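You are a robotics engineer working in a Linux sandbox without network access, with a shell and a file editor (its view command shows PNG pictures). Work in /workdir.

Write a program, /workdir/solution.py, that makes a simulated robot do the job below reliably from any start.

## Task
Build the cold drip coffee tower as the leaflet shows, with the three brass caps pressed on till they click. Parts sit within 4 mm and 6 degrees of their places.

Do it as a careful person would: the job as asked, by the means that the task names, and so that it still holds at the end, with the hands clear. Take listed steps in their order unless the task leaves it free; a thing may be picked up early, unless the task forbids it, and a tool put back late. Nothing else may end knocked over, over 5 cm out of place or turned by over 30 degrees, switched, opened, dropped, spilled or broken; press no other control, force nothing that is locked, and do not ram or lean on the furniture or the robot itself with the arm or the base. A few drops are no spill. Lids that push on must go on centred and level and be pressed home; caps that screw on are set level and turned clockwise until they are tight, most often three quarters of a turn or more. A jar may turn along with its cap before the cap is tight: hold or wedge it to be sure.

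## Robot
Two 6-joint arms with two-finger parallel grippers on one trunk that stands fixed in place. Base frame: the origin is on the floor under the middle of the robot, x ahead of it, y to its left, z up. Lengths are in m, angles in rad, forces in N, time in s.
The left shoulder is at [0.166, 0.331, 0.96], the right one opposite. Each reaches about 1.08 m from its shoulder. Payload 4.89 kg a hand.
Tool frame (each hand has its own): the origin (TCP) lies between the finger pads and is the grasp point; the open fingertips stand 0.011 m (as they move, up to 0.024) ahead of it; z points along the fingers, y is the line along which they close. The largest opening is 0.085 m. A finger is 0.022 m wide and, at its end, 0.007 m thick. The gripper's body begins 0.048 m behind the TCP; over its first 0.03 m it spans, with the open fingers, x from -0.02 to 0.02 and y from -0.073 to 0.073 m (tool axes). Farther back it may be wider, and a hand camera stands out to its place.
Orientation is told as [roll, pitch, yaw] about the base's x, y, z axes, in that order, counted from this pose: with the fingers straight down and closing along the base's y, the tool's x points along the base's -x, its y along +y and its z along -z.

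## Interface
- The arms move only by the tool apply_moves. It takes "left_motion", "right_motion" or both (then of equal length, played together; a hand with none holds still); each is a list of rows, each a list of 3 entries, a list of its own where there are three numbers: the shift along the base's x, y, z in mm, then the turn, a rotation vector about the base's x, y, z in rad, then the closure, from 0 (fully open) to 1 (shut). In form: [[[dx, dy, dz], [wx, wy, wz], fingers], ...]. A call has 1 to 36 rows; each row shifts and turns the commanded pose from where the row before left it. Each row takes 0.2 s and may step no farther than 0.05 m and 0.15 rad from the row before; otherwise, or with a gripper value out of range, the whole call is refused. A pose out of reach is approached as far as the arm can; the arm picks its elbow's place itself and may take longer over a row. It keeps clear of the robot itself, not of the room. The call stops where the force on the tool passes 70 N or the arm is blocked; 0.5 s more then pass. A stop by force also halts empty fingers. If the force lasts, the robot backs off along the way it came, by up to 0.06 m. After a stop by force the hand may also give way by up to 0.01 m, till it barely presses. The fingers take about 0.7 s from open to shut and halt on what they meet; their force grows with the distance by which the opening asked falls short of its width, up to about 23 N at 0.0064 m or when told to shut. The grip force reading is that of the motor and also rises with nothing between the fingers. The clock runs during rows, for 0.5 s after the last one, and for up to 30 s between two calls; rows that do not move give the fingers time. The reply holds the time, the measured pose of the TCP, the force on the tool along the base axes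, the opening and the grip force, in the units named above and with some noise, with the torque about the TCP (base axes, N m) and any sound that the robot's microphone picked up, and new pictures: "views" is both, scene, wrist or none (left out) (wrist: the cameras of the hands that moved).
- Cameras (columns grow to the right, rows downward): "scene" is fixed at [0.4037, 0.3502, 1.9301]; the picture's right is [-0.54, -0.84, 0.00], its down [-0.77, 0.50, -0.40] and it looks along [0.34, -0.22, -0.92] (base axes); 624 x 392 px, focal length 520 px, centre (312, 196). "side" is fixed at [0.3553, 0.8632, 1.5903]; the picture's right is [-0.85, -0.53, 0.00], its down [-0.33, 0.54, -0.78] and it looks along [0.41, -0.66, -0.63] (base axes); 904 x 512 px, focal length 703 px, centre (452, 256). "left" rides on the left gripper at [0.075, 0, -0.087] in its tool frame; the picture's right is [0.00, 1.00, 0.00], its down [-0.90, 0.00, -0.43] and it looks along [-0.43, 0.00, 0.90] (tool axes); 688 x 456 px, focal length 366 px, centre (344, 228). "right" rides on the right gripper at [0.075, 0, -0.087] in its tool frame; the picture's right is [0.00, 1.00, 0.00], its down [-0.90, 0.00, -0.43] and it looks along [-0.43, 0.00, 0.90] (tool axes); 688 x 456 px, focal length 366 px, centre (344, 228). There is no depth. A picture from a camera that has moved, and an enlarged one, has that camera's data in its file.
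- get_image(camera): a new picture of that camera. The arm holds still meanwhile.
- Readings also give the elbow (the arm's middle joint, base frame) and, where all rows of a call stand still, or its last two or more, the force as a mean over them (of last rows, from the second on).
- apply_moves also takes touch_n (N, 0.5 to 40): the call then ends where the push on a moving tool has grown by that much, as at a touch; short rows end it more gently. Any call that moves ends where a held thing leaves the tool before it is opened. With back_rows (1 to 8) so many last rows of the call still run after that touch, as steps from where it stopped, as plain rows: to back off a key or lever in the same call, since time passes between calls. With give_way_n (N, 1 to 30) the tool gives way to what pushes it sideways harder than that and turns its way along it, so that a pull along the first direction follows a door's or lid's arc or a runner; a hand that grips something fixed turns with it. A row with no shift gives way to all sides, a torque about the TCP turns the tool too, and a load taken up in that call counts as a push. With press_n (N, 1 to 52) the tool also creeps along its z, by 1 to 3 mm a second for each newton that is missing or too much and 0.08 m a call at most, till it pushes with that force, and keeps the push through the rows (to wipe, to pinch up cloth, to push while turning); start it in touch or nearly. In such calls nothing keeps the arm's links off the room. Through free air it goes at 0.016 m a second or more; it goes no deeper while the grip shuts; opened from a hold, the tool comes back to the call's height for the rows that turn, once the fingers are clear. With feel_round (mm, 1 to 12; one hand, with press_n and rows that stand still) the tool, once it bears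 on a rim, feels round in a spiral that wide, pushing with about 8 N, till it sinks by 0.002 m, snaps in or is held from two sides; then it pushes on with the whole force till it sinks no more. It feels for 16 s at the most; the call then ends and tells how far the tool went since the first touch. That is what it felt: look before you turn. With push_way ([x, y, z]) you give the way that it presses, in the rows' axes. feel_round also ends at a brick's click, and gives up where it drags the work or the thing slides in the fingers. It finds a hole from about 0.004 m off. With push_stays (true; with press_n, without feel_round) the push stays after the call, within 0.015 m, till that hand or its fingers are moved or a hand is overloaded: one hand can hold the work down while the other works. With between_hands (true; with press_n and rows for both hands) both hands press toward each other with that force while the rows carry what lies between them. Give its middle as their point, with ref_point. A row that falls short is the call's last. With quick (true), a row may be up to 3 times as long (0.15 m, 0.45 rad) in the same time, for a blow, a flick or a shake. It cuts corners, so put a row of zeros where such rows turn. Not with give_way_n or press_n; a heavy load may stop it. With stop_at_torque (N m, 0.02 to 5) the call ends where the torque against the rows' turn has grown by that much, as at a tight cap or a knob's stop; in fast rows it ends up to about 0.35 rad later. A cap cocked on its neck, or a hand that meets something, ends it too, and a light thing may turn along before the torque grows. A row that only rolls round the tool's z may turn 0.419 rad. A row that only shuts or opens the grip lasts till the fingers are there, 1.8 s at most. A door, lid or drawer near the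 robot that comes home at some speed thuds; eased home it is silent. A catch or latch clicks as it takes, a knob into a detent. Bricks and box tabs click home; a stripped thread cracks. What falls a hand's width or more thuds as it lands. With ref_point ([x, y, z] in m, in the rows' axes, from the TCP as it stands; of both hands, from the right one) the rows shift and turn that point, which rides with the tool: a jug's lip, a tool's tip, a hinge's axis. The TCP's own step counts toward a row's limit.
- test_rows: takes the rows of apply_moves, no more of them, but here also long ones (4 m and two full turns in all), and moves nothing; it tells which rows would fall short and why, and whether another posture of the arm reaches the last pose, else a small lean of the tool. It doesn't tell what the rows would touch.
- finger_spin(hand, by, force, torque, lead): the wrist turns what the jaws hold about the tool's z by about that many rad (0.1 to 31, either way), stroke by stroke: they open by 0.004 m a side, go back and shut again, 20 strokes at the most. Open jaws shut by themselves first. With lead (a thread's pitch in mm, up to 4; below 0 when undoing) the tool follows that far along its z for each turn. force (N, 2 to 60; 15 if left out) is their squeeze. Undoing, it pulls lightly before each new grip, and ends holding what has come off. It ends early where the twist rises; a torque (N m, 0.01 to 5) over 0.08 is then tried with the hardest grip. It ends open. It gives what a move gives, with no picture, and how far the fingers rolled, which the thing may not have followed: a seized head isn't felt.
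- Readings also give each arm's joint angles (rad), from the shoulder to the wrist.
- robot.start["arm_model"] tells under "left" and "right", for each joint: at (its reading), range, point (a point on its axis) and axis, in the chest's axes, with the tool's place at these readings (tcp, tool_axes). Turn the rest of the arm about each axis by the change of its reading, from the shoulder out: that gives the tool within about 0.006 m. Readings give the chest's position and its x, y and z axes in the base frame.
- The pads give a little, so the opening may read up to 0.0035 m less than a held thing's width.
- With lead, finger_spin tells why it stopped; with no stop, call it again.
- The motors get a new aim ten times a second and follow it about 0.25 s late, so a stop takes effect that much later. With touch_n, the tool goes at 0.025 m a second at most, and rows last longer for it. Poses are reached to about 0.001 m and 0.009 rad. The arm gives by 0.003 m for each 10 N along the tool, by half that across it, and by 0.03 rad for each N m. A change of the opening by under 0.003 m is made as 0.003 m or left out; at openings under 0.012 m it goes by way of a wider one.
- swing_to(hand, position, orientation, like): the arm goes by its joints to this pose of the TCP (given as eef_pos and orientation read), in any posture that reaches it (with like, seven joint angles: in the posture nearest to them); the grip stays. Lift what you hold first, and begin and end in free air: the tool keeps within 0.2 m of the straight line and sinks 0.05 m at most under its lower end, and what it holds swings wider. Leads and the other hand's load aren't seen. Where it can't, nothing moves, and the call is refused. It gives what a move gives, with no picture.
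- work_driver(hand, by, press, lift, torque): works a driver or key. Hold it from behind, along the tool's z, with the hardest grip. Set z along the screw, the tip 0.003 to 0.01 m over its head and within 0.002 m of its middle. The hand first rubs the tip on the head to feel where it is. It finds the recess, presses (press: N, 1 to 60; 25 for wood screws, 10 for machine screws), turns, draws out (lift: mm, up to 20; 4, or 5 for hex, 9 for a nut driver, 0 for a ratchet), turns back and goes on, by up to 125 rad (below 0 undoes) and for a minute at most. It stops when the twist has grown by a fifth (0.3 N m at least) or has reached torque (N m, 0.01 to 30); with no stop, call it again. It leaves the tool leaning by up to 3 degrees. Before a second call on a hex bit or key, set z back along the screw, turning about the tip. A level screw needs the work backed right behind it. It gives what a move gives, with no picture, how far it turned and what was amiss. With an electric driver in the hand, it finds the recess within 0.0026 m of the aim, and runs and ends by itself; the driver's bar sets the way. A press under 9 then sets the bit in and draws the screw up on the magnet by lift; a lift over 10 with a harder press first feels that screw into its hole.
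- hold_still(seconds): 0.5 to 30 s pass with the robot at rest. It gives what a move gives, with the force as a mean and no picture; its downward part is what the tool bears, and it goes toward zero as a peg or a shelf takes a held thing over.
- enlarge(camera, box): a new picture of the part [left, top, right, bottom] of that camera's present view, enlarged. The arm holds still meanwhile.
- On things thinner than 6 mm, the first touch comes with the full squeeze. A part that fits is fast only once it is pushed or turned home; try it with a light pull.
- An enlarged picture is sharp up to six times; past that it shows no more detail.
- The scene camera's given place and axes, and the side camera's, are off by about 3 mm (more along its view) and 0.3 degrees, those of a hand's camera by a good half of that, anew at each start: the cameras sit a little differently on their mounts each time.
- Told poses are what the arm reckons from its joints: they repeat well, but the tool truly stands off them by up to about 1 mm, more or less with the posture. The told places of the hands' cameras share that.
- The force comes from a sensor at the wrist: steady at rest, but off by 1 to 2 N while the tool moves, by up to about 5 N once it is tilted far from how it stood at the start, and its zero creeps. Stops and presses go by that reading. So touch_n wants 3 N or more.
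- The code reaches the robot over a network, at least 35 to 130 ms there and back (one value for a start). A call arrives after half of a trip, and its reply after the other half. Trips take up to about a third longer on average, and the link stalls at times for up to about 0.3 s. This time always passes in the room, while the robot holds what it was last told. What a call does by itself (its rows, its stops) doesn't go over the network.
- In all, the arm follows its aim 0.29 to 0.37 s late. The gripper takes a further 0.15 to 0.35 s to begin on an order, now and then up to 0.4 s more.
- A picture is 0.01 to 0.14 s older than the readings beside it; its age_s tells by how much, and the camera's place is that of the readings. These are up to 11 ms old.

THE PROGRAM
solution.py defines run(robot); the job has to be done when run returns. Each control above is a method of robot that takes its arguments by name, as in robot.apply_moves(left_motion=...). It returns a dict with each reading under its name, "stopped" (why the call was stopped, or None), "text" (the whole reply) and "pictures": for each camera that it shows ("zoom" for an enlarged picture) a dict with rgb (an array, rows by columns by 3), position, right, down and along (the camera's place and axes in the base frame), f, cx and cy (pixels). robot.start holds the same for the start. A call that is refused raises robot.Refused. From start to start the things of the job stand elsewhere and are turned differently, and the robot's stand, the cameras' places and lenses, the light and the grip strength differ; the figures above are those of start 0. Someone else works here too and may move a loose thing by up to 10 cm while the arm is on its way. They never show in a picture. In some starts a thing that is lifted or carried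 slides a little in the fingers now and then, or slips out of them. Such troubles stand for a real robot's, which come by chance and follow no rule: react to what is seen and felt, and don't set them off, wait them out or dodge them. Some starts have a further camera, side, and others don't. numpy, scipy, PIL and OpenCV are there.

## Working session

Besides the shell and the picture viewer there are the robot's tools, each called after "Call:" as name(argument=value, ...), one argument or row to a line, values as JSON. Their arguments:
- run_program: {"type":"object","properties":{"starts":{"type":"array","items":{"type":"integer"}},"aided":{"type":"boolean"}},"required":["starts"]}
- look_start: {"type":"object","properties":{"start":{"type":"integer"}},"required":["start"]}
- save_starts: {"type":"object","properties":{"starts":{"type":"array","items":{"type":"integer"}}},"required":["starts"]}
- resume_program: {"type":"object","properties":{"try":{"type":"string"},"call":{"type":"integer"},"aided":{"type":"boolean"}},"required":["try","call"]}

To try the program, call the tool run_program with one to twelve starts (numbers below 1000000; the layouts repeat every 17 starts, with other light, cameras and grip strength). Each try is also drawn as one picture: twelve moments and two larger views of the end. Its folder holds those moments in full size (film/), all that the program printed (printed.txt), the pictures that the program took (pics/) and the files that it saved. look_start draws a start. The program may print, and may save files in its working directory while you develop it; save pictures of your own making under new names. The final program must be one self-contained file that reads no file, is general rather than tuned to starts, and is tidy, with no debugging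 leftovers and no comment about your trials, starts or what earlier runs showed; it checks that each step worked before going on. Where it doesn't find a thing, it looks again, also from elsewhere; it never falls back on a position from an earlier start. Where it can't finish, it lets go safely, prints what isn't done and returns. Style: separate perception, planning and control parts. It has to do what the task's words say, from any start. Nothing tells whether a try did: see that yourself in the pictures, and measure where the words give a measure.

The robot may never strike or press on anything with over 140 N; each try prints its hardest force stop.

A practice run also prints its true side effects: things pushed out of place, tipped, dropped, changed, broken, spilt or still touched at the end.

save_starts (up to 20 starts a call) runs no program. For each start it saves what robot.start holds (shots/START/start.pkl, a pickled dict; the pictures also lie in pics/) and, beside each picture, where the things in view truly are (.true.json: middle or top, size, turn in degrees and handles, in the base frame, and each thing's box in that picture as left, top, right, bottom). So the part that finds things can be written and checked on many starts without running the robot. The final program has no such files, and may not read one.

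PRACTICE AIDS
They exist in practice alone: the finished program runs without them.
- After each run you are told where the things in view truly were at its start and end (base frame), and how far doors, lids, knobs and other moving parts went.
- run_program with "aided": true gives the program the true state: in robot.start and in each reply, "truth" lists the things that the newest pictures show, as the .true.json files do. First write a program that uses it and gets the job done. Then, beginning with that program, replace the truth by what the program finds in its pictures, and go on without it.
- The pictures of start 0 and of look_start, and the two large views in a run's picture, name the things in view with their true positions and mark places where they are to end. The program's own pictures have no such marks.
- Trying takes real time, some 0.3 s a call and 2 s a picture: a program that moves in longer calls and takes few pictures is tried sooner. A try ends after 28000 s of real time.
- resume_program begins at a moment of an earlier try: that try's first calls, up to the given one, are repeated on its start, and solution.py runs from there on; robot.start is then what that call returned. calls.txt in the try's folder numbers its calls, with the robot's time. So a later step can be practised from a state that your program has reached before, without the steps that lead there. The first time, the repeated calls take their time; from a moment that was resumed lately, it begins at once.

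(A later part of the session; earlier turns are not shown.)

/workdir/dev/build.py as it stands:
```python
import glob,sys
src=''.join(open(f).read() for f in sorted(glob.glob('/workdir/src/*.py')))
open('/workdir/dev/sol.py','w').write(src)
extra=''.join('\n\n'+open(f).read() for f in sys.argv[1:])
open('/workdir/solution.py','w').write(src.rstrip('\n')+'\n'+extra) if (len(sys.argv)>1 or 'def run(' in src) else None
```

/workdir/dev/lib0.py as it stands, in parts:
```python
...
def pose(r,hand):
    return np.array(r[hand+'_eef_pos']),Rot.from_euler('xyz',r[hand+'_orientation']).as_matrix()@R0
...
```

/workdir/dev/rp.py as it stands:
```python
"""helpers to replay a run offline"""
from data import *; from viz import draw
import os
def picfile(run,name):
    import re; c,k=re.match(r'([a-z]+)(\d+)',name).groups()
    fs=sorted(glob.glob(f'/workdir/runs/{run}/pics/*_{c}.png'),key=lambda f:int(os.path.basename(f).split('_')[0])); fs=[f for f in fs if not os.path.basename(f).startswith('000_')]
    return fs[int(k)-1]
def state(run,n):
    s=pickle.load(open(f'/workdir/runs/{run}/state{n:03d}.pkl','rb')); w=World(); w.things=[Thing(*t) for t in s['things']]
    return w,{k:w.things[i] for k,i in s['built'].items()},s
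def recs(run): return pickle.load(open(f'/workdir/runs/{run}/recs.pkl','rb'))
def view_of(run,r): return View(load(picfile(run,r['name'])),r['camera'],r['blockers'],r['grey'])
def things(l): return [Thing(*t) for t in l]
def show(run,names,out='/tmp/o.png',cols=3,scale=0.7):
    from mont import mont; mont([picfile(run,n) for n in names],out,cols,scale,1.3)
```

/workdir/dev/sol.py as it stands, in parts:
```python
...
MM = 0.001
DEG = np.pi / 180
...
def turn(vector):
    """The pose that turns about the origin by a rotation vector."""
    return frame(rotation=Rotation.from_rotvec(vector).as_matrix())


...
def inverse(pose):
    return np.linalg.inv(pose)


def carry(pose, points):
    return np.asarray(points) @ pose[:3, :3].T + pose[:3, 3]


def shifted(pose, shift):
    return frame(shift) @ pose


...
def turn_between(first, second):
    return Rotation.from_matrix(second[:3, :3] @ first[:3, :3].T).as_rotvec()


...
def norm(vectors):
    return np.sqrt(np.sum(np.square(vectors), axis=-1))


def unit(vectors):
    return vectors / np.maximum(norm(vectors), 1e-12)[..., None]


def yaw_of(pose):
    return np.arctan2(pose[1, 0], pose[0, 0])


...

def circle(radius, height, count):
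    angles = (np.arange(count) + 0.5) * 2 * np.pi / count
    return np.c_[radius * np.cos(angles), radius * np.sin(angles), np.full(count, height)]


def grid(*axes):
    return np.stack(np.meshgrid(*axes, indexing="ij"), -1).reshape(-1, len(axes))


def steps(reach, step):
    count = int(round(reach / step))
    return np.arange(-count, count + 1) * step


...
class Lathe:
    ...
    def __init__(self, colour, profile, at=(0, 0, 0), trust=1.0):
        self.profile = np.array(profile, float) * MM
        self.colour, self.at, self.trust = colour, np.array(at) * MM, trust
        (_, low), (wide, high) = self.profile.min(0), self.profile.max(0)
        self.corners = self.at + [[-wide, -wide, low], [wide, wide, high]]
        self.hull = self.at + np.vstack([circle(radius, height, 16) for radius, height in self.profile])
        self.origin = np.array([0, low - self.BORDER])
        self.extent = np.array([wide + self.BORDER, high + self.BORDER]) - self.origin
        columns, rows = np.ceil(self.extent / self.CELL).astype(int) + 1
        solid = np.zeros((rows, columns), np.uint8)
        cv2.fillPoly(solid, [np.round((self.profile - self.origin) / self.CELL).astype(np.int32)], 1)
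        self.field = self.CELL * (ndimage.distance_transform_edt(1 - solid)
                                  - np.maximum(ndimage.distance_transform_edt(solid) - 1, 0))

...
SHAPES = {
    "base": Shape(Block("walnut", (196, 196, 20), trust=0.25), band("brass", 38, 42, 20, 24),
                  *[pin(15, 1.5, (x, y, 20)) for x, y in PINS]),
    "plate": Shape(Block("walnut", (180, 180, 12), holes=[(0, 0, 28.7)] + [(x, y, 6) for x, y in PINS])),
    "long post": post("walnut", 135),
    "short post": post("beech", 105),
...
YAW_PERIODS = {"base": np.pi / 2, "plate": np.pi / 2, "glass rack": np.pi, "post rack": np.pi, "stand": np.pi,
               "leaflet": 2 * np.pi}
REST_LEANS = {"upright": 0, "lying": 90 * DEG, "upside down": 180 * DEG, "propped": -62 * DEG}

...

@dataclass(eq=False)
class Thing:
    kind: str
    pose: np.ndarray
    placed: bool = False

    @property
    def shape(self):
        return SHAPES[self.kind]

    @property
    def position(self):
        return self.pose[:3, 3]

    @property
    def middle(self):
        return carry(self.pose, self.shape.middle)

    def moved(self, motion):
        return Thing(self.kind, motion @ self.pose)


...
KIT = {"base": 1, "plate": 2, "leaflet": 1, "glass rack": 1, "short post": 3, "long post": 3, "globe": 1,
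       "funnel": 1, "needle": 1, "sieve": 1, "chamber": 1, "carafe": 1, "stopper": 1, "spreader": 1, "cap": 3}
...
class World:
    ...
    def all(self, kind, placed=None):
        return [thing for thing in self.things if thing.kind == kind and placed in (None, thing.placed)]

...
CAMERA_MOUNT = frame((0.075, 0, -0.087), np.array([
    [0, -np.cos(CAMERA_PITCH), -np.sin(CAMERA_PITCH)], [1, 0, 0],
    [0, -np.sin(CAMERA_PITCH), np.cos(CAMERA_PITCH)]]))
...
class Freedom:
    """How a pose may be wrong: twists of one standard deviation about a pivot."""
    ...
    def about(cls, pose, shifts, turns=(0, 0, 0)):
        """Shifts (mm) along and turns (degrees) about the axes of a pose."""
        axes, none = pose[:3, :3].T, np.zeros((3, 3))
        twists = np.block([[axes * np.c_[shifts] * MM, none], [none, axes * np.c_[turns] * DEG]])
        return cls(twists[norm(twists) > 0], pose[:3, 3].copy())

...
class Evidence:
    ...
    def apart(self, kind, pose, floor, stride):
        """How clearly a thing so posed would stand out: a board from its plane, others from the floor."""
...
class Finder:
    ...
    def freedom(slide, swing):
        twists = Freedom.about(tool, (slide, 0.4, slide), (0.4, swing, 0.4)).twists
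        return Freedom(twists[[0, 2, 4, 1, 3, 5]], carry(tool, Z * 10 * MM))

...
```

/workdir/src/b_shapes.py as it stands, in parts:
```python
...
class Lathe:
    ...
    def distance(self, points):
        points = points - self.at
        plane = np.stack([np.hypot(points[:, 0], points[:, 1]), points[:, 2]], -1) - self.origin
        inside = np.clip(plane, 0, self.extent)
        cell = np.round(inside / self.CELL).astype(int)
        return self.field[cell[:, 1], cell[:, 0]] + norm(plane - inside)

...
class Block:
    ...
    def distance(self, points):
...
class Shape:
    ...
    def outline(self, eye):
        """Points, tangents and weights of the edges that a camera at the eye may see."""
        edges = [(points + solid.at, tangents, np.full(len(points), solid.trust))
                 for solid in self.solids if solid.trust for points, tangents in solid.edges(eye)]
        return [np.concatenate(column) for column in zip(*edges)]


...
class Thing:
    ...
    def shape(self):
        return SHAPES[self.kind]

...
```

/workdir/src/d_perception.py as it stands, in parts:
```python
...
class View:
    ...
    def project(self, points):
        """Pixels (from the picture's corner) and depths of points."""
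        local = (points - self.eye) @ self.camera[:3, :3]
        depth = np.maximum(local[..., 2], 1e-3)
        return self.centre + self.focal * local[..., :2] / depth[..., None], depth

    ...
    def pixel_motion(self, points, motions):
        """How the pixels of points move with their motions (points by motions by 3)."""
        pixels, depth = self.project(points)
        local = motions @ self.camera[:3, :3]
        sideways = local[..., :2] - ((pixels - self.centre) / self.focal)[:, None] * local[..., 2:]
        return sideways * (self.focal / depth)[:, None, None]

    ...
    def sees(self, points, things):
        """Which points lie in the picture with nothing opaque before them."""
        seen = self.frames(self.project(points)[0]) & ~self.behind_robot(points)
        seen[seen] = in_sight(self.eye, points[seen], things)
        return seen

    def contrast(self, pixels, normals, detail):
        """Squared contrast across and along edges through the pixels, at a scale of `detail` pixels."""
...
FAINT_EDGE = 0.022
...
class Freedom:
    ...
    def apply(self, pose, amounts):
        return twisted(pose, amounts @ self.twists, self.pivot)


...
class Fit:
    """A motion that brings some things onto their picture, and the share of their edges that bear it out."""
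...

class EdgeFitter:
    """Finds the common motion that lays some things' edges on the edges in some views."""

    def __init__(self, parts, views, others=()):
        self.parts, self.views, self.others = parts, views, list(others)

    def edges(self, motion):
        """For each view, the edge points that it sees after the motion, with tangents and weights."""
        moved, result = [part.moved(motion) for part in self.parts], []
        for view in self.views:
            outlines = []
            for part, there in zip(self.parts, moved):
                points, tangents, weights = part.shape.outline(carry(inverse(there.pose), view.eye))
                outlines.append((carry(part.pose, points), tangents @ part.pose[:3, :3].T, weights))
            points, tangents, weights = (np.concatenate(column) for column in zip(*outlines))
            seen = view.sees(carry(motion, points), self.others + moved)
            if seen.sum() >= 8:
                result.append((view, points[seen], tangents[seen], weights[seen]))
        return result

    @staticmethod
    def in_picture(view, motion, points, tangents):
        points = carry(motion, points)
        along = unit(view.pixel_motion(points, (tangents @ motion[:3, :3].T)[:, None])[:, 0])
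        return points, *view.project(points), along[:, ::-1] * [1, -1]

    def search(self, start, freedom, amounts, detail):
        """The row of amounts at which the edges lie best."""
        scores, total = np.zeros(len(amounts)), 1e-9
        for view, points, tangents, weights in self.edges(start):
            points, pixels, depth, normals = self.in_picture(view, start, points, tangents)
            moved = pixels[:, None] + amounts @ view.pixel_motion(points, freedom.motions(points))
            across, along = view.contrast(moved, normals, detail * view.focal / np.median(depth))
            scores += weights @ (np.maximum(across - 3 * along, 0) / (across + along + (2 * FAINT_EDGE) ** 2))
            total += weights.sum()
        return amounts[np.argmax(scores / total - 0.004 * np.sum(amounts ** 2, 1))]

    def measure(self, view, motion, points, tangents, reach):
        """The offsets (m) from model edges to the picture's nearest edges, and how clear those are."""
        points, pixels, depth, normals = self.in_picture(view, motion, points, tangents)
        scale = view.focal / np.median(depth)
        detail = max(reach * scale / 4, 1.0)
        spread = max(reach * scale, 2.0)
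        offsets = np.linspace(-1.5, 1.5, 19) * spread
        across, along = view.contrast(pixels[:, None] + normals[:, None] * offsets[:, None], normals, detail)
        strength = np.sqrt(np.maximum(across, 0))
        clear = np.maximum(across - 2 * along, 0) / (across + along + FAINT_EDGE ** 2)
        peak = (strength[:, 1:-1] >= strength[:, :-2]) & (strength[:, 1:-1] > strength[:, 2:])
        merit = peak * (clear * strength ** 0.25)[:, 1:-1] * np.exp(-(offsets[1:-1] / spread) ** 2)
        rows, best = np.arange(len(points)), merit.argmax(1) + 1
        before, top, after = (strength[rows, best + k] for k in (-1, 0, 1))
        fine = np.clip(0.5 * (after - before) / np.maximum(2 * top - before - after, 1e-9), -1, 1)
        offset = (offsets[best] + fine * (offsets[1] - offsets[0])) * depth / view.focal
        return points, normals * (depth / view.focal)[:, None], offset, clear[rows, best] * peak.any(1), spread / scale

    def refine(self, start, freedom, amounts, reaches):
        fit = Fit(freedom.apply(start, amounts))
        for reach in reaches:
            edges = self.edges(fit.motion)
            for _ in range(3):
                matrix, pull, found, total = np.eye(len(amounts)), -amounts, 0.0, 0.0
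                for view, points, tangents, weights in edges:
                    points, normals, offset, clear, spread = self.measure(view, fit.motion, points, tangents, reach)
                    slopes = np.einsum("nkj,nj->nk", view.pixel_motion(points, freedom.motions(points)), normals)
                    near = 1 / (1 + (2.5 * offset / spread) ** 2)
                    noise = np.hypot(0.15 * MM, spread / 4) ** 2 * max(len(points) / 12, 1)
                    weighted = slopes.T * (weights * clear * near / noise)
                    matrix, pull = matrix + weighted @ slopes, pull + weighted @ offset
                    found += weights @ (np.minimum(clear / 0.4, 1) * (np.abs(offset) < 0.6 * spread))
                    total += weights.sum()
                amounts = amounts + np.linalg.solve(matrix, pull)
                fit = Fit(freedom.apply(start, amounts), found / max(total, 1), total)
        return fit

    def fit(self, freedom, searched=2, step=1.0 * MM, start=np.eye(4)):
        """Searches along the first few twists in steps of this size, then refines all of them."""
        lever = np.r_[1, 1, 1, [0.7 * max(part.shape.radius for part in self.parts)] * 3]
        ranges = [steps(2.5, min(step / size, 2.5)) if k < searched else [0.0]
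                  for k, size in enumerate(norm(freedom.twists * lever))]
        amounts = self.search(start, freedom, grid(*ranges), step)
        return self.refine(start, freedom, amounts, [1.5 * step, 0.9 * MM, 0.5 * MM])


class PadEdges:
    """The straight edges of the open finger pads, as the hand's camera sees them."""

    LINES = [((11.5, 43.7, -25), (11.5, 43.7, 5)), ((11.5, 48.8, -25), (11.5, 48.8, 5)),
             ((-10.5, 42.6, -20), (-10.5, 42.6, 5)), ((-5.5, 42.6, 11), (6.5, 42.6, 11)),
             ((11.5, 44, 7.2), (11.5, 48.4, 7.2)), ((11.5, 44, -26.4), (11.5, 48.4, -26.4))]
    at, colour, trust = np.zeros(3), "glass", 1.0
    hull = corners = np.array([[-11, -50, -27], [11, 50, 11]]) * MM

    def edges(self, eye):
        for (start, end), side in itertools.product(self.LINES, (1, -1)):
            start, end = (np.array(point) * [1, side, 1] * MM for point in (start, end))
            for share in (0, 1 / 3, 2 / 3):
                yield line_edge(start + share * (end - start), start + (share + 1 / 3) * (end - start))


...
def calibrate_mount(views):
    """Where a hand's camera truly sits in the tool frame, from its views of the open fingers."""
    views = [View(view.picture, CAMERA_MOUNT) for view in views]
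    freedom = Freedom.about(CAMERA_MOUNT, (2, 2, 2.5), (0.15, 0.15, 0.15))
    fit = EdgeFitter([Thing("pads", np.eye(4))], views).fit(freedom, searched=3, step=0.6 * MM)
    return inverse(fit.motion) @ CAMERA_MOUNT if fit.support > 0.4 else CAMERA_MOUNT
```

View /workdir/runs/014_start4/film.png

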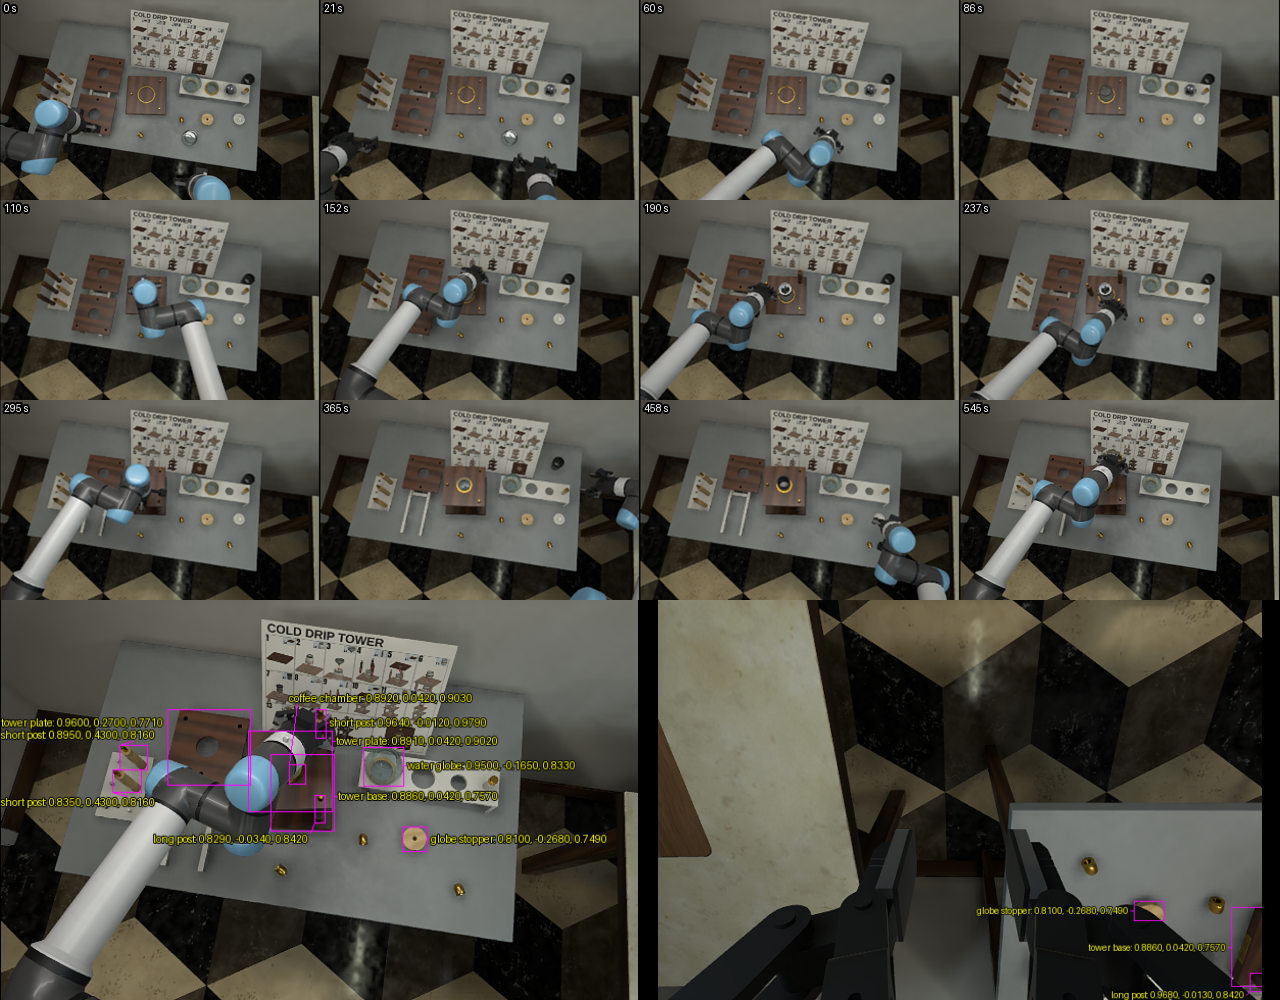

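```bash
cd /workdir/dev; python -c "
from rp import *
show('014_start4',['left48','left49','left50','left51','left53','left58'],scale=0.62)"; sed -n 236,252p ../runs/014_start4/calls.txt | cut -c1-260
```

```text
236 493.2 s apply_moves
237 494.5 s apply_moves
238 497.6 s apply_moves
239 498.4 s apply_moves
240 499.8 s apply_moves
241 504.0 s apply_moves
242 504.9 s apply_moves
243 506.8 s apply_moves
244 508.7 s apply_moves
245 509.6 s apply_moves
246 515.8 s apply_moves
247 516.6 s apply_moves
248 518.2 s apply_moves
249 519.1 s apply_moves
250 520.3 s apply_moves
251 521.9 s apply_moves
252 523.0 s apply_moves
```

View /tmp/o.png

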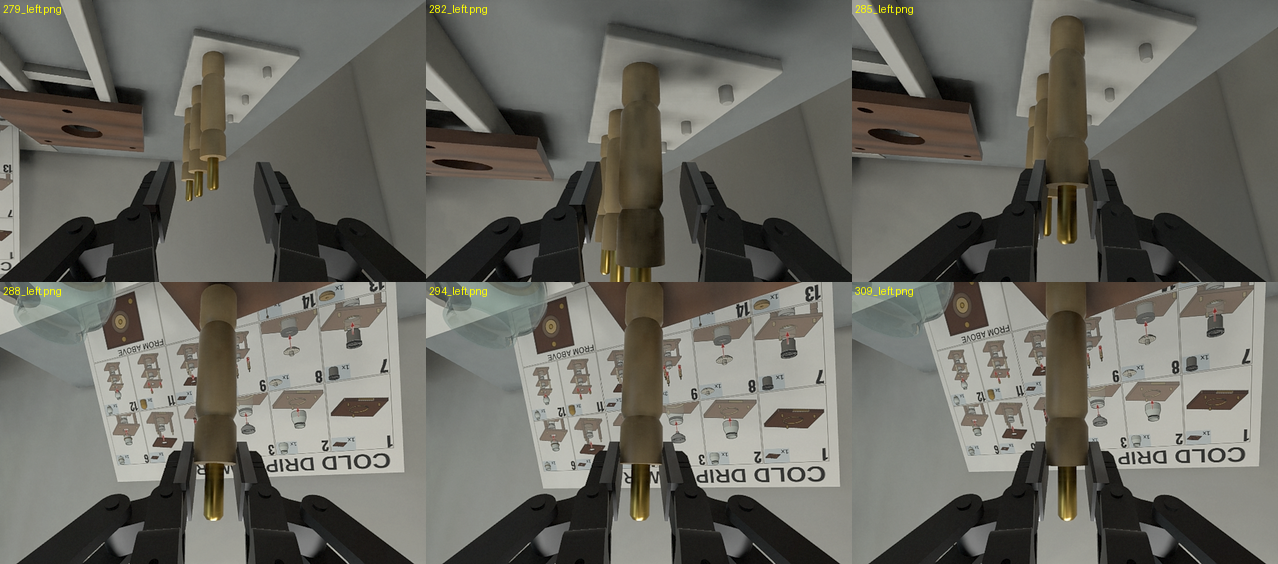

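```bash
cd /workdir; python - <<'E'
import re
p='src/b_shapes.py'; s=open(p).read()
s=s.replace('''        """Points, tangents and weights of the edges that a camera at the eye may see."""
        edges = [(points + solid.at, tangents, np.full(len(points), solid.trust))
''','''        """Points, tangents, outward directions and weights of the edges that a camera at the eye may see."""
        edges = [(points + solid.at, tangents, unit(points * [1, 1, 0]), np.full(len(points), solid.trust))
''')
open(p,'w').write(s)
p='src/d_perception.py'; s=open(p).read()
old=s[s.index('class EdgeFitter:'):s.index('class PadEdges:')]
new='''class EdgeFitter:
    """Finds the common motion that lays some things' edges on the edges in some views."""

    # By how much a thing may seem wider or narrower than it is; this mustn't be taken for its distance.
    SWELL = 0.4 * MM

    def __init__(self, parts, views, others=()):
        self.parts, self.views, self.others = parts, views, list(others)

    def edges(self, motion):
        """For each view, the edge points that it sees after the motion, with their directions and weights."""
        moved, result = [part.moved(motion) for part in self.parts], []
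        for view in self.views:
            outlines = []
            for part, there in zip(self.parts, moved):
                points, tangents, outward, weights = part.shape.outline(carry(inverse(there.pose), view.eye))
                directions = np.stack([tangents, outward], 1) @ there.pose[:3, :3].T
                outlines.append((carry(part.pose, points), directions, weights))
            points, directions, weights = (np.concatenate(column) for column in zip(*outlines))
            seen = view.sees(carry(motion, points), self.others + moved)
            if seen.sum() >= 8:
                result.append((view, points[seen], directions[seen], weights[seen]))
        return result

    @staticmethod
    def in_picture(view, points, directions):
        along = unit(view.pixel_motion(points, directions[:, :1])[:, 0])
        return *view.project(points), along[:, ::-1] * [1, -1]

    def search(self, start, freedom, amounts, detail):
        """The row of amounts at which the edges lie best."""
        scores, total = np.zeros(len(amounts)), 1e-9
        for view, points, directions, weights in self.edges(start):
            points = carry(start, points)
            pixels, depth, normals = self.in_picture(view, points, directions)
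            moved = pixels[:, None] + amounts @ view.pixel_motion(points, freedom.motions(points))
            across, along = view.contrast(moved, normals, detail * view.focal / np.median(depth))
            scores += weights @ (np.maximum(across - 3 * along, 0) / (across + along + (2 * FAINT_EDGE) ** 2))
            total += weights.sum()
        return amounts[np.argmax(scores / total - 0.004 * np.sum(amounts ** 2, 1))]

    def measure(self, view, points, directions, reach):
        """The offsets (m) from model edges to the picture's nearest edges, and how clear those are."""
        pixels, depth, normals = self.in_picture(view, points, directions)
        scale = view.focal / np.median(depth)
        detail = max(reach * scale / 4, 1.0)
        spread = max(reach * scale, 2.0)
        offsets = np.linspace(-1.5, 1.5, 19) * spread
        across, along = view.contrast(pixels[:, None] + normals[:, None] * offsets[:, None], normals, detail)
        strength = np.sqrt(np.maximum(across, 0))
        clear = np.maximum(across - 2 * along, 0) / (across + along + FAINT_EDGE ** 2)
        peak = (strength[:, 1:-1] >= strength[:, :-2]) & (strength[:, 1:-1] > strength[:, 2:])
        merit = peak * (clear * strength ** 0.25)[:, 1:-1] * np.exp(-(offsets[1:-1] / spread) ** 2)
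        rows, best = np.arange(len(points)), merit.argmax(1) + 1
        before, top, after = (strength[rows, best + k] for k in (-1, 0, 1))
        fine = np.clip(0.5 * (after - before) / np.maximum(2 * top - before - after, 1e-9), -1, 1)
        offset = (offsets[best] + fine * (offsets[1] - offsets[0])) * depth / view.focal
        return normals * (depth / view.focal)[:, None], offset, clear[rows, best] * peak.any(1), spread / scale

    def refine(self, start, freedom, amounts, reaches):
        fit = Fit(freedom.apply(start, amounts))
        for reach in reaches:
            edges = self.edges(fit.motion)
            for _ in range(3):
                matrix, pull, found, total = np.eye(len(amounts) + 1), np.r_[-amounts, 0], 0.0, 0.0
                for view, points, directions, weights in edges:
                    points = carry(fit.motion, points)
                    normals, offset, clear, spread = self.measure(view, points, directions, reach)
                    motions = np.concatenate([freedom.motions(points), self.SWELL * directions[:, 1:]], 1)
                    slopes = np.einsum("nkj,nj->nk", view.pixel_motion(points, motions), normals)
                    near = 1 / (1 + (2.5 * offset / spread) ** 2)
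                    noise = np.hypot(0.15 * MM, spread / 4) ** 2 * max(len(points) / 12, 1)
                    weighted = slopes.T * (weights * clear * near / noise)
                    matrix, pull = matrix + weighted @ slopes, pull + weighted @ offset
                    found += weights @ (np.minimum(clear / 0.4, 1) * (np.abs(offset) < 0.6 * spread))
                    total += weights.sum()
                amounts = amounts + np.linalg.solve(matrix, pull)[:-1]
                fit = Fit(freedom.apply(start, amounts), found / max(total, 1), total)
        return fit

    def fit(self, freedom, searched=2, step=1.0 * MM, start=np.eye(4)):
        """Searches along the first few twists in steps of this size, then refines all of them."""
        lever = np.r_[1, 1, 1, [0.7 * max(part.shape.radius for part in self.parts)] * 3]
        ranges = [steps(2.5, min(step / size, 2.5)) if k < searched else [0.0]
                  for k, size in enumerate(norm(freedom.twists * lever))]
        amounts = self.search(start, freedom, grid(*ranges), step)
        return self.refine(start, freedom, amounts, [1.5 * step, 0.9 * MM, 0.5 * MM])


'''
s=s.replace(old,new)
s=s.replace('''    fit = EdgeFitter([Thing("pads", np.eye(4))], views).fit(freedom, searched=3, step=0.6 * MM)
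''','''    fit = EdgeFitter([Thing("pads", np.eye(4))], views, swell=0).fit(freedom, searched=3, step=0.6 * MM)
''')
s=s.replace('''    """Finds the common motion that lays some things' edges on the edges in some views."""

    # By how much a thing may seem wider or narrower than it is; this mustn't be taken for its distance.
    SWELL = 0.4 * MM

    def __init__(self, parts, views, others=()):
        self.parts, self.views, self.others = parts, views, list(others)
''','''    """Finds the common motion that lays some things' edges on the edges in some views.

    `swell` is by how much the things may seem wider or narrower than they are, without that telling their distance.
    """

    def __init__(self, parts, views, others=(), swell=0.4 * MM):
        self.parts, self.views, self.others, self.swell = parts, views, list(others), swell
''').replace('self.SWELL','self.swell')
open(p,'w').write(s)
E
python dev/build.py dev/dbg.py; cat dev/data.py dev/viz.py; grep -c fit runs/014_start*/log.txt; cat /tmp/t13.py
```

```text
import pickle,json,glob
from sol import *
NAMES={'tower base':'base','tower plate':'plate','long post':'long post','short post':'short post','carafe':'carafe','drip funnel':'funnel','coffee chamber':'chamber','filter sieve':'sieve','drip spreader':'spreader','water globe':'globe','globe stopper':'stopper'}
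def truth(s):
    out={}
    for f in glob.glob(f'/workdir/shots/{s%17}/pics/*.true.json')+glob.glob(f'/workdir/shots/{s%17+17}/pics/*.true.json'):
        for t in json.load(open(f))['things']:
            if t['name'] in NAMES:
                c=t['centre']; out[(t['name'],tuple(c))]=Thing(NAMES[t['name']],upright((c[0],c[1],t['foot_top_z'][0]),(t['yaw']+0)*DEG))
    return list(out.values())
def told_camera(p): return frame(p['position'],np.c_[p['right'],p['down'],p['along']])
def tool_of(read,hand,pic):
    R=Rotation.from_matrix(told_camera(pic)[:3,:3]@CAMERA_MOUNT[:3,:3].T).as_matrix()
    return frame(read[hand+'_eef_pos'],R)
def survey(s,calib=True):
    run='007' if s<9 else '010'
    log=pickle.load(open(f'/workdir/runs/{run}_start{s}/log.pkl','rb'))
    views={'left':[],'right':[],'scene':[],'zoom':[],'side':[]}
    mount={h:calibrate_mount([View(e['pic'],CAMERA_MOUNT) for e in log if e['cam']==h][:3]) if calib else CAMERA_MOUNT for h in HANDS}
    for e in log:
        h=e['cam']
        if h in HANDS:
            T=tool_of(e['read'],h,e['pic'])
            v=View(e['pic'],T@mount[h],placed_balls(T[None],hand_balls(0.0852))[0][:-10]); v.tool=T
        else: v=View(e['pic'],told_camera(e['pic']))
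        views[h].append(v)
    views['left']=views['left'][1:]; views['right']=views['right'][1:]
    for k in('left','right','scene'):
        g=table_grey(views[k][1:],0.74)
        for v in views[k]: v.grey=g
    return views,mount
from rect import load,save,rect,side
def closeup(f,hand='right',s=0):
    p=load(f); st=pickle.load(open(f'/workdir/shots/{s}/start.pkl','rb')); q=st['pictures'][hand]
    m=calibrate_mount([View(q,CAMERA_MOUNT)]); T=tool_of(st,hand,q)
    fix=inverse(told_camera(q))@T@m
    v=View(p,told_camera(p)@fix); v.pic=dict(p,position=v.eye,right=v.camera[:3,0],down=v.camera[:3,1],along=v.camera[:3,2]); return v
def lying(xy,yaw,r=0.011,h=0.014,z=0.74):
    return upright((xy[0],xy[1],z+r),yaw)@turn(Y*np.pi/2)@frame((0,0,-h))
def on_plane(v,px,z):
    d=v.camera[:3,:3]@np.r_[(np.array(px)-v.centre)/v.focal,1]; return v.eye+d*(z-v.eye[2])/d[2]
from sol import *
from rect import save
def draw(view,kind,pose,others=(),pad=25,size=420,im=None):
    """crop round a thing with its model edges"""
    e=EdgeFitter([Thing(kind,pose)],[view],others).edges(np.eye(4))
    if not e: return np.zeros((size,size,3),np.uint8)
    px=view.project(e[0][1])[0]
    c=(px.max(0)+px.min(0))/2; h=(px.max(0)-px.min(0)).max()/2*1.15+3; s=size/2/h
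    A=np.array([[s,0,size/2-s*(c[0]-0.5)-0.5],[0,s,size/2-s*(c[1]-0.5)-0.5]])
    out=cv2.warpAffine(view.rgb,A,(size,size),flags=cv2.INTER_CUBIC); out=(255*(out/255.)**0.75).astype(np.uint8)
    for p in (px-c)*s+size/2-0.5: cv2.circle(out,(int(p[0]*8),int(p[1]*8)),8,(0,255,255),-1,cv2.LINE_AA,3)
    return out
runs/014_start10/log.txt:160
runs/014_start3/log.txt:89
runs/014_start4/log.txt:199
runs/014_start9/log.txt:120
import sys,time,io,contextlib; sys.path.insert(0,'/workdir/dev')
from data import *
np.set_printoptions(precision=3,suppress=True,linewidth=170)
for s in map(int,sys.argv[1:]):
    V,m=survey(s); T=truth(s); w=World(); F=Finder(w,V['left'][1:]+V['right'][1:],V['scene'][1:]); t0=time.time(); D=[]
    buf=io.StringIO()
    with contextlib.redirect_stdout(buf):
        for kind in KIT: D+=F.find(kind)
    low=[l for l in buf.getvalue().splitlines() if float(l.split()[-2])*float(l.split()[-1])**.5<0.5]
    err=[(t.kind,round(min([norm(t.position-o.position)/MM for o in w.all(t.kind)]+[999]),1)) for t in T]
    print(s,'%.0fs'%(time.time()-t0),w.missing(),[e for e in err if e[1]>2.5],[(d.thing.kind,d.thing.position,round(d.support,2),round(d.colour,2)) for d in D],low)
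    pickle.dump([(t.kind,t.pose) for t in w.things],open(f'/workdir/dev/world{s}.pkl','wb'))
```

```bash
cd /workdir/dev; cat > /tmp/t30.py <<'E'
import sys; sys.path.insert(0,'/workdir/dev')
from rp import *
import sol
np.set_printoptions(precision=1,suppress=True,linewidth=200)
for st in (3,4,9,10):
    run=f'014_start{st}'; R=recs(run)
    for r in R:
        tw=r['freedom'][0]
        if len(r['parts'])==1 and len(tw)==3 and abs(tw[0,0]-0.0012)<1e-6:
            v=view_of(run,r); th=things(r['parts'])[0].moved(r['motion']); others=things(r['others'])
            tool=v.camera@inverse(CAMERA_MOUNT); out=[]
            for sw in (0,0.4*MM,1*MM):
                f=Freedom(Freedom.about(tool,(3,0.4,3),(0.4,3,0.4)).twists[[0,2,4,1,3,5]],carry(tool,Z*10*MM))
                fit=EdgeFitter([th],[v],others,sw).refine(np.eye(4),f,np.zeros(6),[1.2*MM,0.9*MM,0.5*MM])
                foot=(carry(fit.motion,th.position)-th.position)/MM
                out.append('%s %.1fdeg %.2f'%((tool[:3,:3].T@foot)[[0,2]],(tool[:3,1]@turn_between(np.eye(4),fit.motion))/DEG,fit.support))
            print(st,r['name'],th.kind,' | '.join(out))
E
python /tmp/t30.py
```

```text
3 left7 carafe [-0.3  0.7] 0.0deg 0.57 | [-0.2  0.4] -0.1deg 0.57 | [-0.2  0.3] -0.4deg 0.57
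3 right7 funnel [-0.8  0.4] -0.9deg 0.50 | [-0.8  0.4] -1.0deg 0.50 | [-0.8  0.3] -1.1deg 0.50
3 left13 long post [ 0.9 -0.4] 0.9deg 0.83 | [ 1.2 -0.4] -0.0deg 0.79 | [ 1.3 -0.5] -0.2deg 0.76
3 left19 long post [-0.3  1. ] -0.6deg 0.77 | [1.1 0.1] -0.0deg 0.76 | [1.1 0.1] -0.0deg 0.77
3 left25 long post [-0.1  0.8] -0.2deg 0.77 | [0.9 0.1] 0.1deg 0.78 | [0.9 0.1] 0.1deg 0.78
3 left31 plate [-0.3  1. ] 0.7deg 0.87 | [-0.1  0.6] 0.1deg 0.72 | [0.  0.6] 0.0deg 0.59
3 right13 chamber [-0.1  0.7] 0.2deg 0.74 | [0.1 0.3] 0.1deg 0.73 | [0.1 0.1] 0.0deg 0.71
4 left7 carafe [0.4 0.5] 0.6deg 0.55 | [0.3 0.4] 0.3deg 0.57 | [0.2 0.3] 0.1deg 0.50
4 right8 funnel [-0.   0.3] 0.1deg 0.56 | [-0.   0.2] -0.1deg 0.53 | [-0.   0.1] -0.1deg 0.52
4 left13 long post [0.  0.7] -0.3deg 0.74 | [0.1 0.7] -0.5deg 0.74 | [0.1 0.1] -0.3deg 0.73
4 left19 long post [-0.7  1.2] -0.6deg 0.74 | [-0.2  0.8] -0.4deg 0.74 | [-0.   0.7] -0.4deg 0.74
4 left25 long post [-0.5  1.1] -0.4deg 0.80 | [1. 0.] 0.2deg 0.75 | [1. 0.] 0.2deg 0.75
4 left37 plate [-0.3  1.1] 0.7deg 0.93 | [-0.   0.8] 0.3deg 0.69 | [0.1 0.6] 0.1deg 0.53
4 right14 chamber [0.  0.3] 0.2deg 0.79 | [0.1 0.1] 0.1deg 0.75 | [0.1 0. ] 0.1deg 0.74
4 right20 sieve [0.  0.3] -0.2deg 0.04 | [0.  0.3] -0.2deg 0.04 | [0.  0.3] -0.2deg 0.04
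4 right24 sieve [ 0.4 -0.4] 0.3deg 0.87 | [ 0.6 -0.6] 0.4deg 0.86 | [ 0.7 -0.8] 0.4deg 0.86
4 left43 sieve [-0.1  1.2] 0.3deg 0.86 | [0.4 0.5] 0.4deg 0.77 | [0.6 0.3] 0.4deg 0.72
4 right30 spreader [-0.1  0.1] -0.2deg 0.89 | [ 0.1 -0.1] -0.3deg 0.90 | [ 0.1 -0.2] -0.3deg 0.91
4 left49 short post [0.3 0.3] 0.3deg 0.71 | [0.5 0.2] 0.1deg 0.70 | [0.5 0.2] 0.1deg 0.70
9 left7 carafe [-0.4  1.2] 0.2deg 0.57 | [-0.3  0.7] -0.2deg 0.52 | [-0.3  0.5] -0.5deg 0.45
9 right7 funnel [-0.7  0.5] -0.9deg 0.51 | [-0.7  0.5] -1.1deg 0.50 | [-0.8  0.5] -1.2deg 0.50
9 left13 long post [0.1 0.2] 0.3deg 0.74 | [0.2 0.1] 0.2deg 0.73 | [0.2 0.1] 0.1deg 0.73
9 left19 long post [-0.4  1.1] -0.2deg 0.67 | [0.2 0.6] -0.1deg 0.64 | [0.2 0.6] -0.2deg 0.64
9 left25 long post [-0.2  1.8] -0.3deg 0.79 | [0.1 1.3] -0.3deg 0.77 | [0.2 1.2] -0.3deg 0.77
9 left31 plate [-0.4  1.2] 0.2deg 0.81 | [-0.1  0.7] 0.0deg 0.49 | [0.  0.6] -0.0deg 0.32
10 right7 carafe [-0.1  0.6] 0.1deg 0.64 | [-0.1  0.5] 0.1deg 0.64 | [-0.1  0.5] 0.0deg 0.64
10 right13 funnel [ 0. -0.] -0.0deg 0.56 | [ 0. -0.] -0.0deg 0.57 | [ 0. -0.] -0.0deg 0.57
10 left7 long post [-0.4  1.1] -0.1deg 0.78 | [-0.   0.5] -0.2deg 0.72 | [0.  0.5] -0.2deg 0.72
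10 left13 long post [-0.7  1.9] -0.8deg 0.82 | [-0.4  1.6] -0.7deg 0.82 | [-0.4  1.5] -0.7deg 0.82
10 left19 long post [-0.6  2.2] -0.6deg 0.86 | [0.1 1.6] -0.5deg 0.80 | [0.2 1.6] -0.4deg 0.79
10 left25 plate [-0.3  1.1] 0.8deg 0.87 | [-0.   0.7] 0.3deg 0.66 | [0.1 0.6] 0.1deg 0.54
10 left31 chamber [0.2 0.6] 0.4deg 0.71 | [0.2 0.4] 0.2deg 0.67 | [0.2 0.3] 0.1deg 0.65
10 right19 sieve [0.1 0.2] 0.3deg 0.87 | [ 0.4 -0.1] 0.3deg 0.85 | [ 0.5 -0.3] 0.3deg 0.83
10 right25 spreader [-0.1 -0. ] -0.3deg 0.87 | [ 0.  -0.2] -0.4deg 0.85 | [ 0.1 -0.3] -0.4deg 0.85
10 left37 short post [0.3 0.6] -0.0deg 0.72 | [0.4 0.5] -0.2deg 0.71 | [0.4 0.5] -0.2deg 0.71
```

```bash
cd /workdir; grep -B2 -A6 '!!' runs/014_start3/log.txt | cut -c1-330 | tail -12; cat runs/014_start3/printed.txt | tail -3; grep -n "left the tool" -r runs/014_start3/*.txt | cut -c1-200 | head -3; for s in 4 10; do grep -A1 "lowered to" runs/014_start$s/log.txt | grep fit | cut -c1-130; done
```

```text
      fit right14 chamber 1 d [-0.  -0.  -0.5] w [-0.  -0.1 -0. ] sup 0.70 n 225 lean 0.2 err [ 0.4 -0.1 -0.8] tilt 0
    #136 t=285 {} | stopped in row 6 (right hand): the held thing left the tool; the commanded pose is now the measured one {} F [-0.1, 0.3, 0.0] z 903.6
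  !! #136 the right hand didn't arrive (stopped in row 6 (right hand): the held thing left the tool; the commanded pose is now the measured one)
END #136 t=285 real=406 cpu=21
Not done: the right hand didn't arrive (stopped in row 6 (right hand): the held thing left the tool; the commanded pose is now the measured one)
built 6 t=285
runs/014_start3/log.txt:123:    #136 t=285 {} | stopped in row 6 (right hand): the held thing left the tool; the commanded pose is now the measured one {} F [-0.1, 0.3, 0.0] z 903.6
runs/014_start3/log.txt:124:  !! #136 the right hand didn't arrive (stopped in row 6 (right hand): the held thing left the tool; the commanded pose is now the measured one)
runs/014_start3/printed.txt:1:Not done: the right hand didn't arrive (stopped in row 6 (right hand): the held thing left the tool; the commanded pose is now the measured one)
      fit left11 carafe 1 d [-1.   0.1  0. ] w [0. 0. 0.] sup 0.64 n 273 lean 0.0 err [-0.7  0.6  0. ] tilt 0
      fit right12 funnel 1 d [0.6 1.  0. ] w [0. 0. 0.] sup 0.53 n 210 lean 0.0 err [-0.2  1.5  0. ] tilt 0
      fit left17 long post 1 d [-0.2 -0.4  0. ] w [0. 0. 0.] sup 0.53 n 180 lean 0.0 err [1.6 0.1 0. ] tilt 0
      fit left23 long post 1 d [ 0.6 -0.2  0. ] w [0. 0. 0.] sup 0.75 n 195 lean 0.0 err [0.7 0.2 0. ] tilt 0
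      fit left29 long post 1 d [ 0.2 -0.   0. ] w [-0.   0.1 -0. ] sup 0.75 n 109 lean 0.3 err [ 2.9 -1.1 -0.1] tilt 1
      fit left31 long post 1 d [-0.1  0.   0. ] w [0.  0.2 0. ] sup 0.73 n 110 lean 0.4 err [ 3.  -0.6 -0.5] tilt 1
      fit left33 long post 1 d [-0.  0. -0.] w [0.  0.2 0. ] sup 0.71 n 110 lean 0.6 err [ 3.3 -0.3 -0.4] tilt 1
      fit left35 long post 1 d [0.1 0.2 0. ] w [0. 0. 0.] sup 0.68 n 195 lean 0.0 err [-0.2  0.6  0. ] tilt 0
      fit left41 plate 1 d [ 0.3 -0.8  0. ] w [0. 0. 0.] sup 0.56 n 162 lean 0.0 err [0.  0.1 0. ] tilt 0
      fit right18 chamber 1 d [ 0.6 -0.7  0. ] w [0. 0. 0.] sup 0.75 n 217 lean 0.0 err [0.1 0.2 0. ] tilt 0
      fit right28 sieve 1 d [0.1 1.3 0. ] w [0. 0. 0.] sup 0.83 n 194 lean 0.0 err [0.1 1.3 0. ] tilt 0
      fit left47 sieve 1 d [-0.4  0.7  0. ] w [0. 0. 0.] sup 0.85 n 157 lean 0.0 err [-0.   0.9  0. ] tilt 0
      fit right34 spreader 1 d [-0.  -0.2  0. ] w [0. 0. 0.] sup 0.85 n 123 lean 0.0 err [-0.4  1.3 -0.5] tilt 0
      fit left53 short post 1 d [-0.4  0.1  0.5] w [ 0.2  0.8 -0. ] sup 0.37 n 142 lean 1.3 err [ 4.9 -1.  22.5] tilt 9
      fit left55 short post 1 d [-0.7 -0.1  0.4] w [-0.3  1.8  0. ] sup 0.40 n 132 lean 2.2 err [ 4.3 -0.3 23.3] tilt 9
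      fit left57 short post 1 d [-0.5  0.2 -1. ] w [ 0.3  0.6 -0. ] sup 0.43 n 136 lean 0.8 err [ 3.7 -0.6 21.3] tilt 7
      fit right11 carafe 1 d [0.  0.3 0. ] w [0. 0. 0.] sup 0.65 n 274 lean 0.0 err [-0.1  1.5 -0. ] tilt 0
      fit right17 funnel 1 d [ 1.  -0.1  0. ] w [0. 0. 0.] sup 0.62 n 224 lean 0.0 err [-0.1  1.6 -0. ] tilt 0
      fit left11 long post 1 d [-0.4  0.3  0. ] w [0. 0. 0.] sup 0.75 n 178 lean 0.0 err [ 0.4  0.4 -0. ] tilt 0
      fit left17 long post 1 d [0.3 0.2 0. ] w [0. 0. 0.] sup 0.58 n 195 lean 0.0 err [ 0.7  0.2 -0. ] tilt 0
      fit left23 long post 1 d [ 0.4 -0.2  0. ] w [0. 0. 0.] sup 0.65 n 194 lean 0.0 err [-0.6  0.4 -0. ] tilt 0
      fit left29 plate 1 d [ 0.  -0.6  0. ] w [ 0.  0. -0.] sup 0.52 n 164 lean 0.0 err [ 0.5  0.7 -0. ] tilt 0
      fit left35 chamber 1 d [-0.3  0.5  0. ] w [0. 0. 0.] sup 0.69 n 215 lean 0.0 err [ 0.4  0.8 -0. ] tilt 0
      fit right23 sieve 1 d [-0.3 -0.9  0. ] w [0. 0. 0.] sup 0.87 n 158 lean 0.0 err [ 0.3  0.7 -0. ] tilt 0
      fit right29 spreader 1 d [ 0.7 -0.   0. ] w [0. 0. 0.] sup 0.82 n 123 lean 0.0 err [-0.   1.6  0.5] tilt 0
      fit left41 short post 1 d [ 0.2 -0.1  0. ] w [ 0.  0. -0.] sup 0.74 n 114 lean 0.2 err [ 2.7 -0.3 -0.3] tilt 0
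      fit left43 short post 1 d [-0.1  0.  -0.1] w [0.1 0.3 0. ] sup 0.74 n 114 lean 0.3 err [ 2.8 -0.4 -0.1] tilt 0
      fit left45 short post 1 d [-0.1  0.  -0.1] w [0.  0.1 0. ] sup 0.76 n 114 lean 0.3 err [ 2.4 -1.2 -0.2] tilt 0
```

```bash
cd /workdir; python - <<'E'
p='src/d_perception.py'; s=open(p).read()
old=s[s.index('    def refine(self, start'):s.index('    def fit(self, freedom')]
new='''    def refine(self, start, freedom, amounts, reaches):
        fit, amounts = Fit(freedom.apply(start, amounts)), np.r_[amounts, 0]
        for reach in reaches:
            edges = self.edges(fit.motion)
            for _ in range(3):
                matrix, pull, found, total = np.eye(len(amounts)), -amounts, 0.0, 0.0
                for view, points, directions, weights in edges:
                    points, swell = carry(fit.motion, points), self.swell * directions[:, 1:]
                    normals, offset, clear, spread = self.measure(view, points + amounts[-1] * swell[:, 0], directions, reach)
                    motions = np.concatenate([freedom.motions(points), swell], 1)
                    slopes = np.einsum("nkj,nj->nk", view.pixel_motion(points, motions), normals)
                    near = 1 / (1 + (2.5 * offset / spread) ** 2)
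                    noise = np.hypot(0.15 * MM, spread / 4) ** 2 * max(len(points) / 12, 1)
                    weighted = slopes.T * (weights * clear * near / noise)
                    matrix, pull = matrix + weighted @ slopes, pull + weighted @ offset
                    found += weights @ (np.minimum(clear / 0.4, 1) * (np.abs(offset) < 0.6 * spread))
                    total += weights.sum()
                amounts = amounts + np.linalg.solve(matrix, pull)
                fit = Fit(freedom.apply(start, amounts[:-1]), found / max(total, 1), total)
        return fit

'''
s=s.replace(old,new)
s=s.replace("swell=0.4 * MM):","swell=0.3 * MM):")
open(p,'w').write(s)

p='src/a_geometry.py'; s=open(p).read()
s=s.replace('''def circle(radius, height, count):
    angles = (np.arange(count) + 0.5) * 2 * np.pi / count
''','''def circle(radius, height, count, phase=0.5):
    angles = (np.arange(count) + phase) * 2 * np.pi / count
''')
s=s.replace('''def yaw_of(pose):''','''def apart(first, second):
    """The distance between two poses' origins."""
    return norm(first[:3, 3] - second[:3, 3])


def yaw_of(pose):''')
open(p,'w').write(s)

p='src/b_shapes.py'; s=open(p).read()
s=s.replace("circle(radius, height, 16) for radius, height in self.profile","circle(radius, height, 16, 0) for radius, height in self.profile")
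old=s[s.index('REST_LEANS = '):s.index('@dataclass(eq=False)\nclass Thing')]
new='''

@cache
def rest_pose(kind, lean=0):
    """The pose of a thing that rests on a level at this lean (degrees), with its middle over the origin."""
    pose, shape = turn(Y * lean * DEG), SHAPES[kind]
    return shifted(pose, -carry(pose, shape.hull)[:, 2].min() * Z - carry(pose, shape.middle) * [1, 1, 0])


@cache
def rest_leans(kind):
    """The leans at which a thing may come to rest on a level after a fall."""
    if kind in YAW_PERIODS:
        return [0]
    shape, leans, found = SHAPES[kind], np.arange(181), []
    for share in (0.5, 0.4, 0.6, 0.3, 0.7):
        heights = np.array([carry(rest_pose(kind, lean), share * shape.high * Z)[2] for lean in leans])
        for lean in leans[heights == ndimage.minimum_filter1d(heights, 7)]:
            if all(abs(lean - other) > 7 for other in found):
                found.append(int(lean))
    return sorted(found, key=lambda lean: abs(lean - 85))


'''
s=s.replace(old,new)
s=s.replace('''    placed: bool = False
''','''    placed: bool = False
''')
open(p,'w').write(s)
E
python dev/build.py dev/dbg.py; cd dev; python -c "
from sol import *
for k in KIT: print(k,rest_leans(k))"
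```

```text
base [0]
plate [0]
leaflet [0]
glass rack [0]
short post [90, 0, 180]
long post [90, 0, 180]
globe [79, 70, 106, 62, 116, 44, 0, 180]
funnel [90, 48, 0, 180]
needle [86, 0, 180]
sieve [84, 0, 180]
chamber [90, 75, 102, 43, 0, 180]
carafe [90, 102, 0, 180]
stopper [90, 0, 180]
spreader [145, 0, 180]
cap [90, 112, 143, 0, 172]
```

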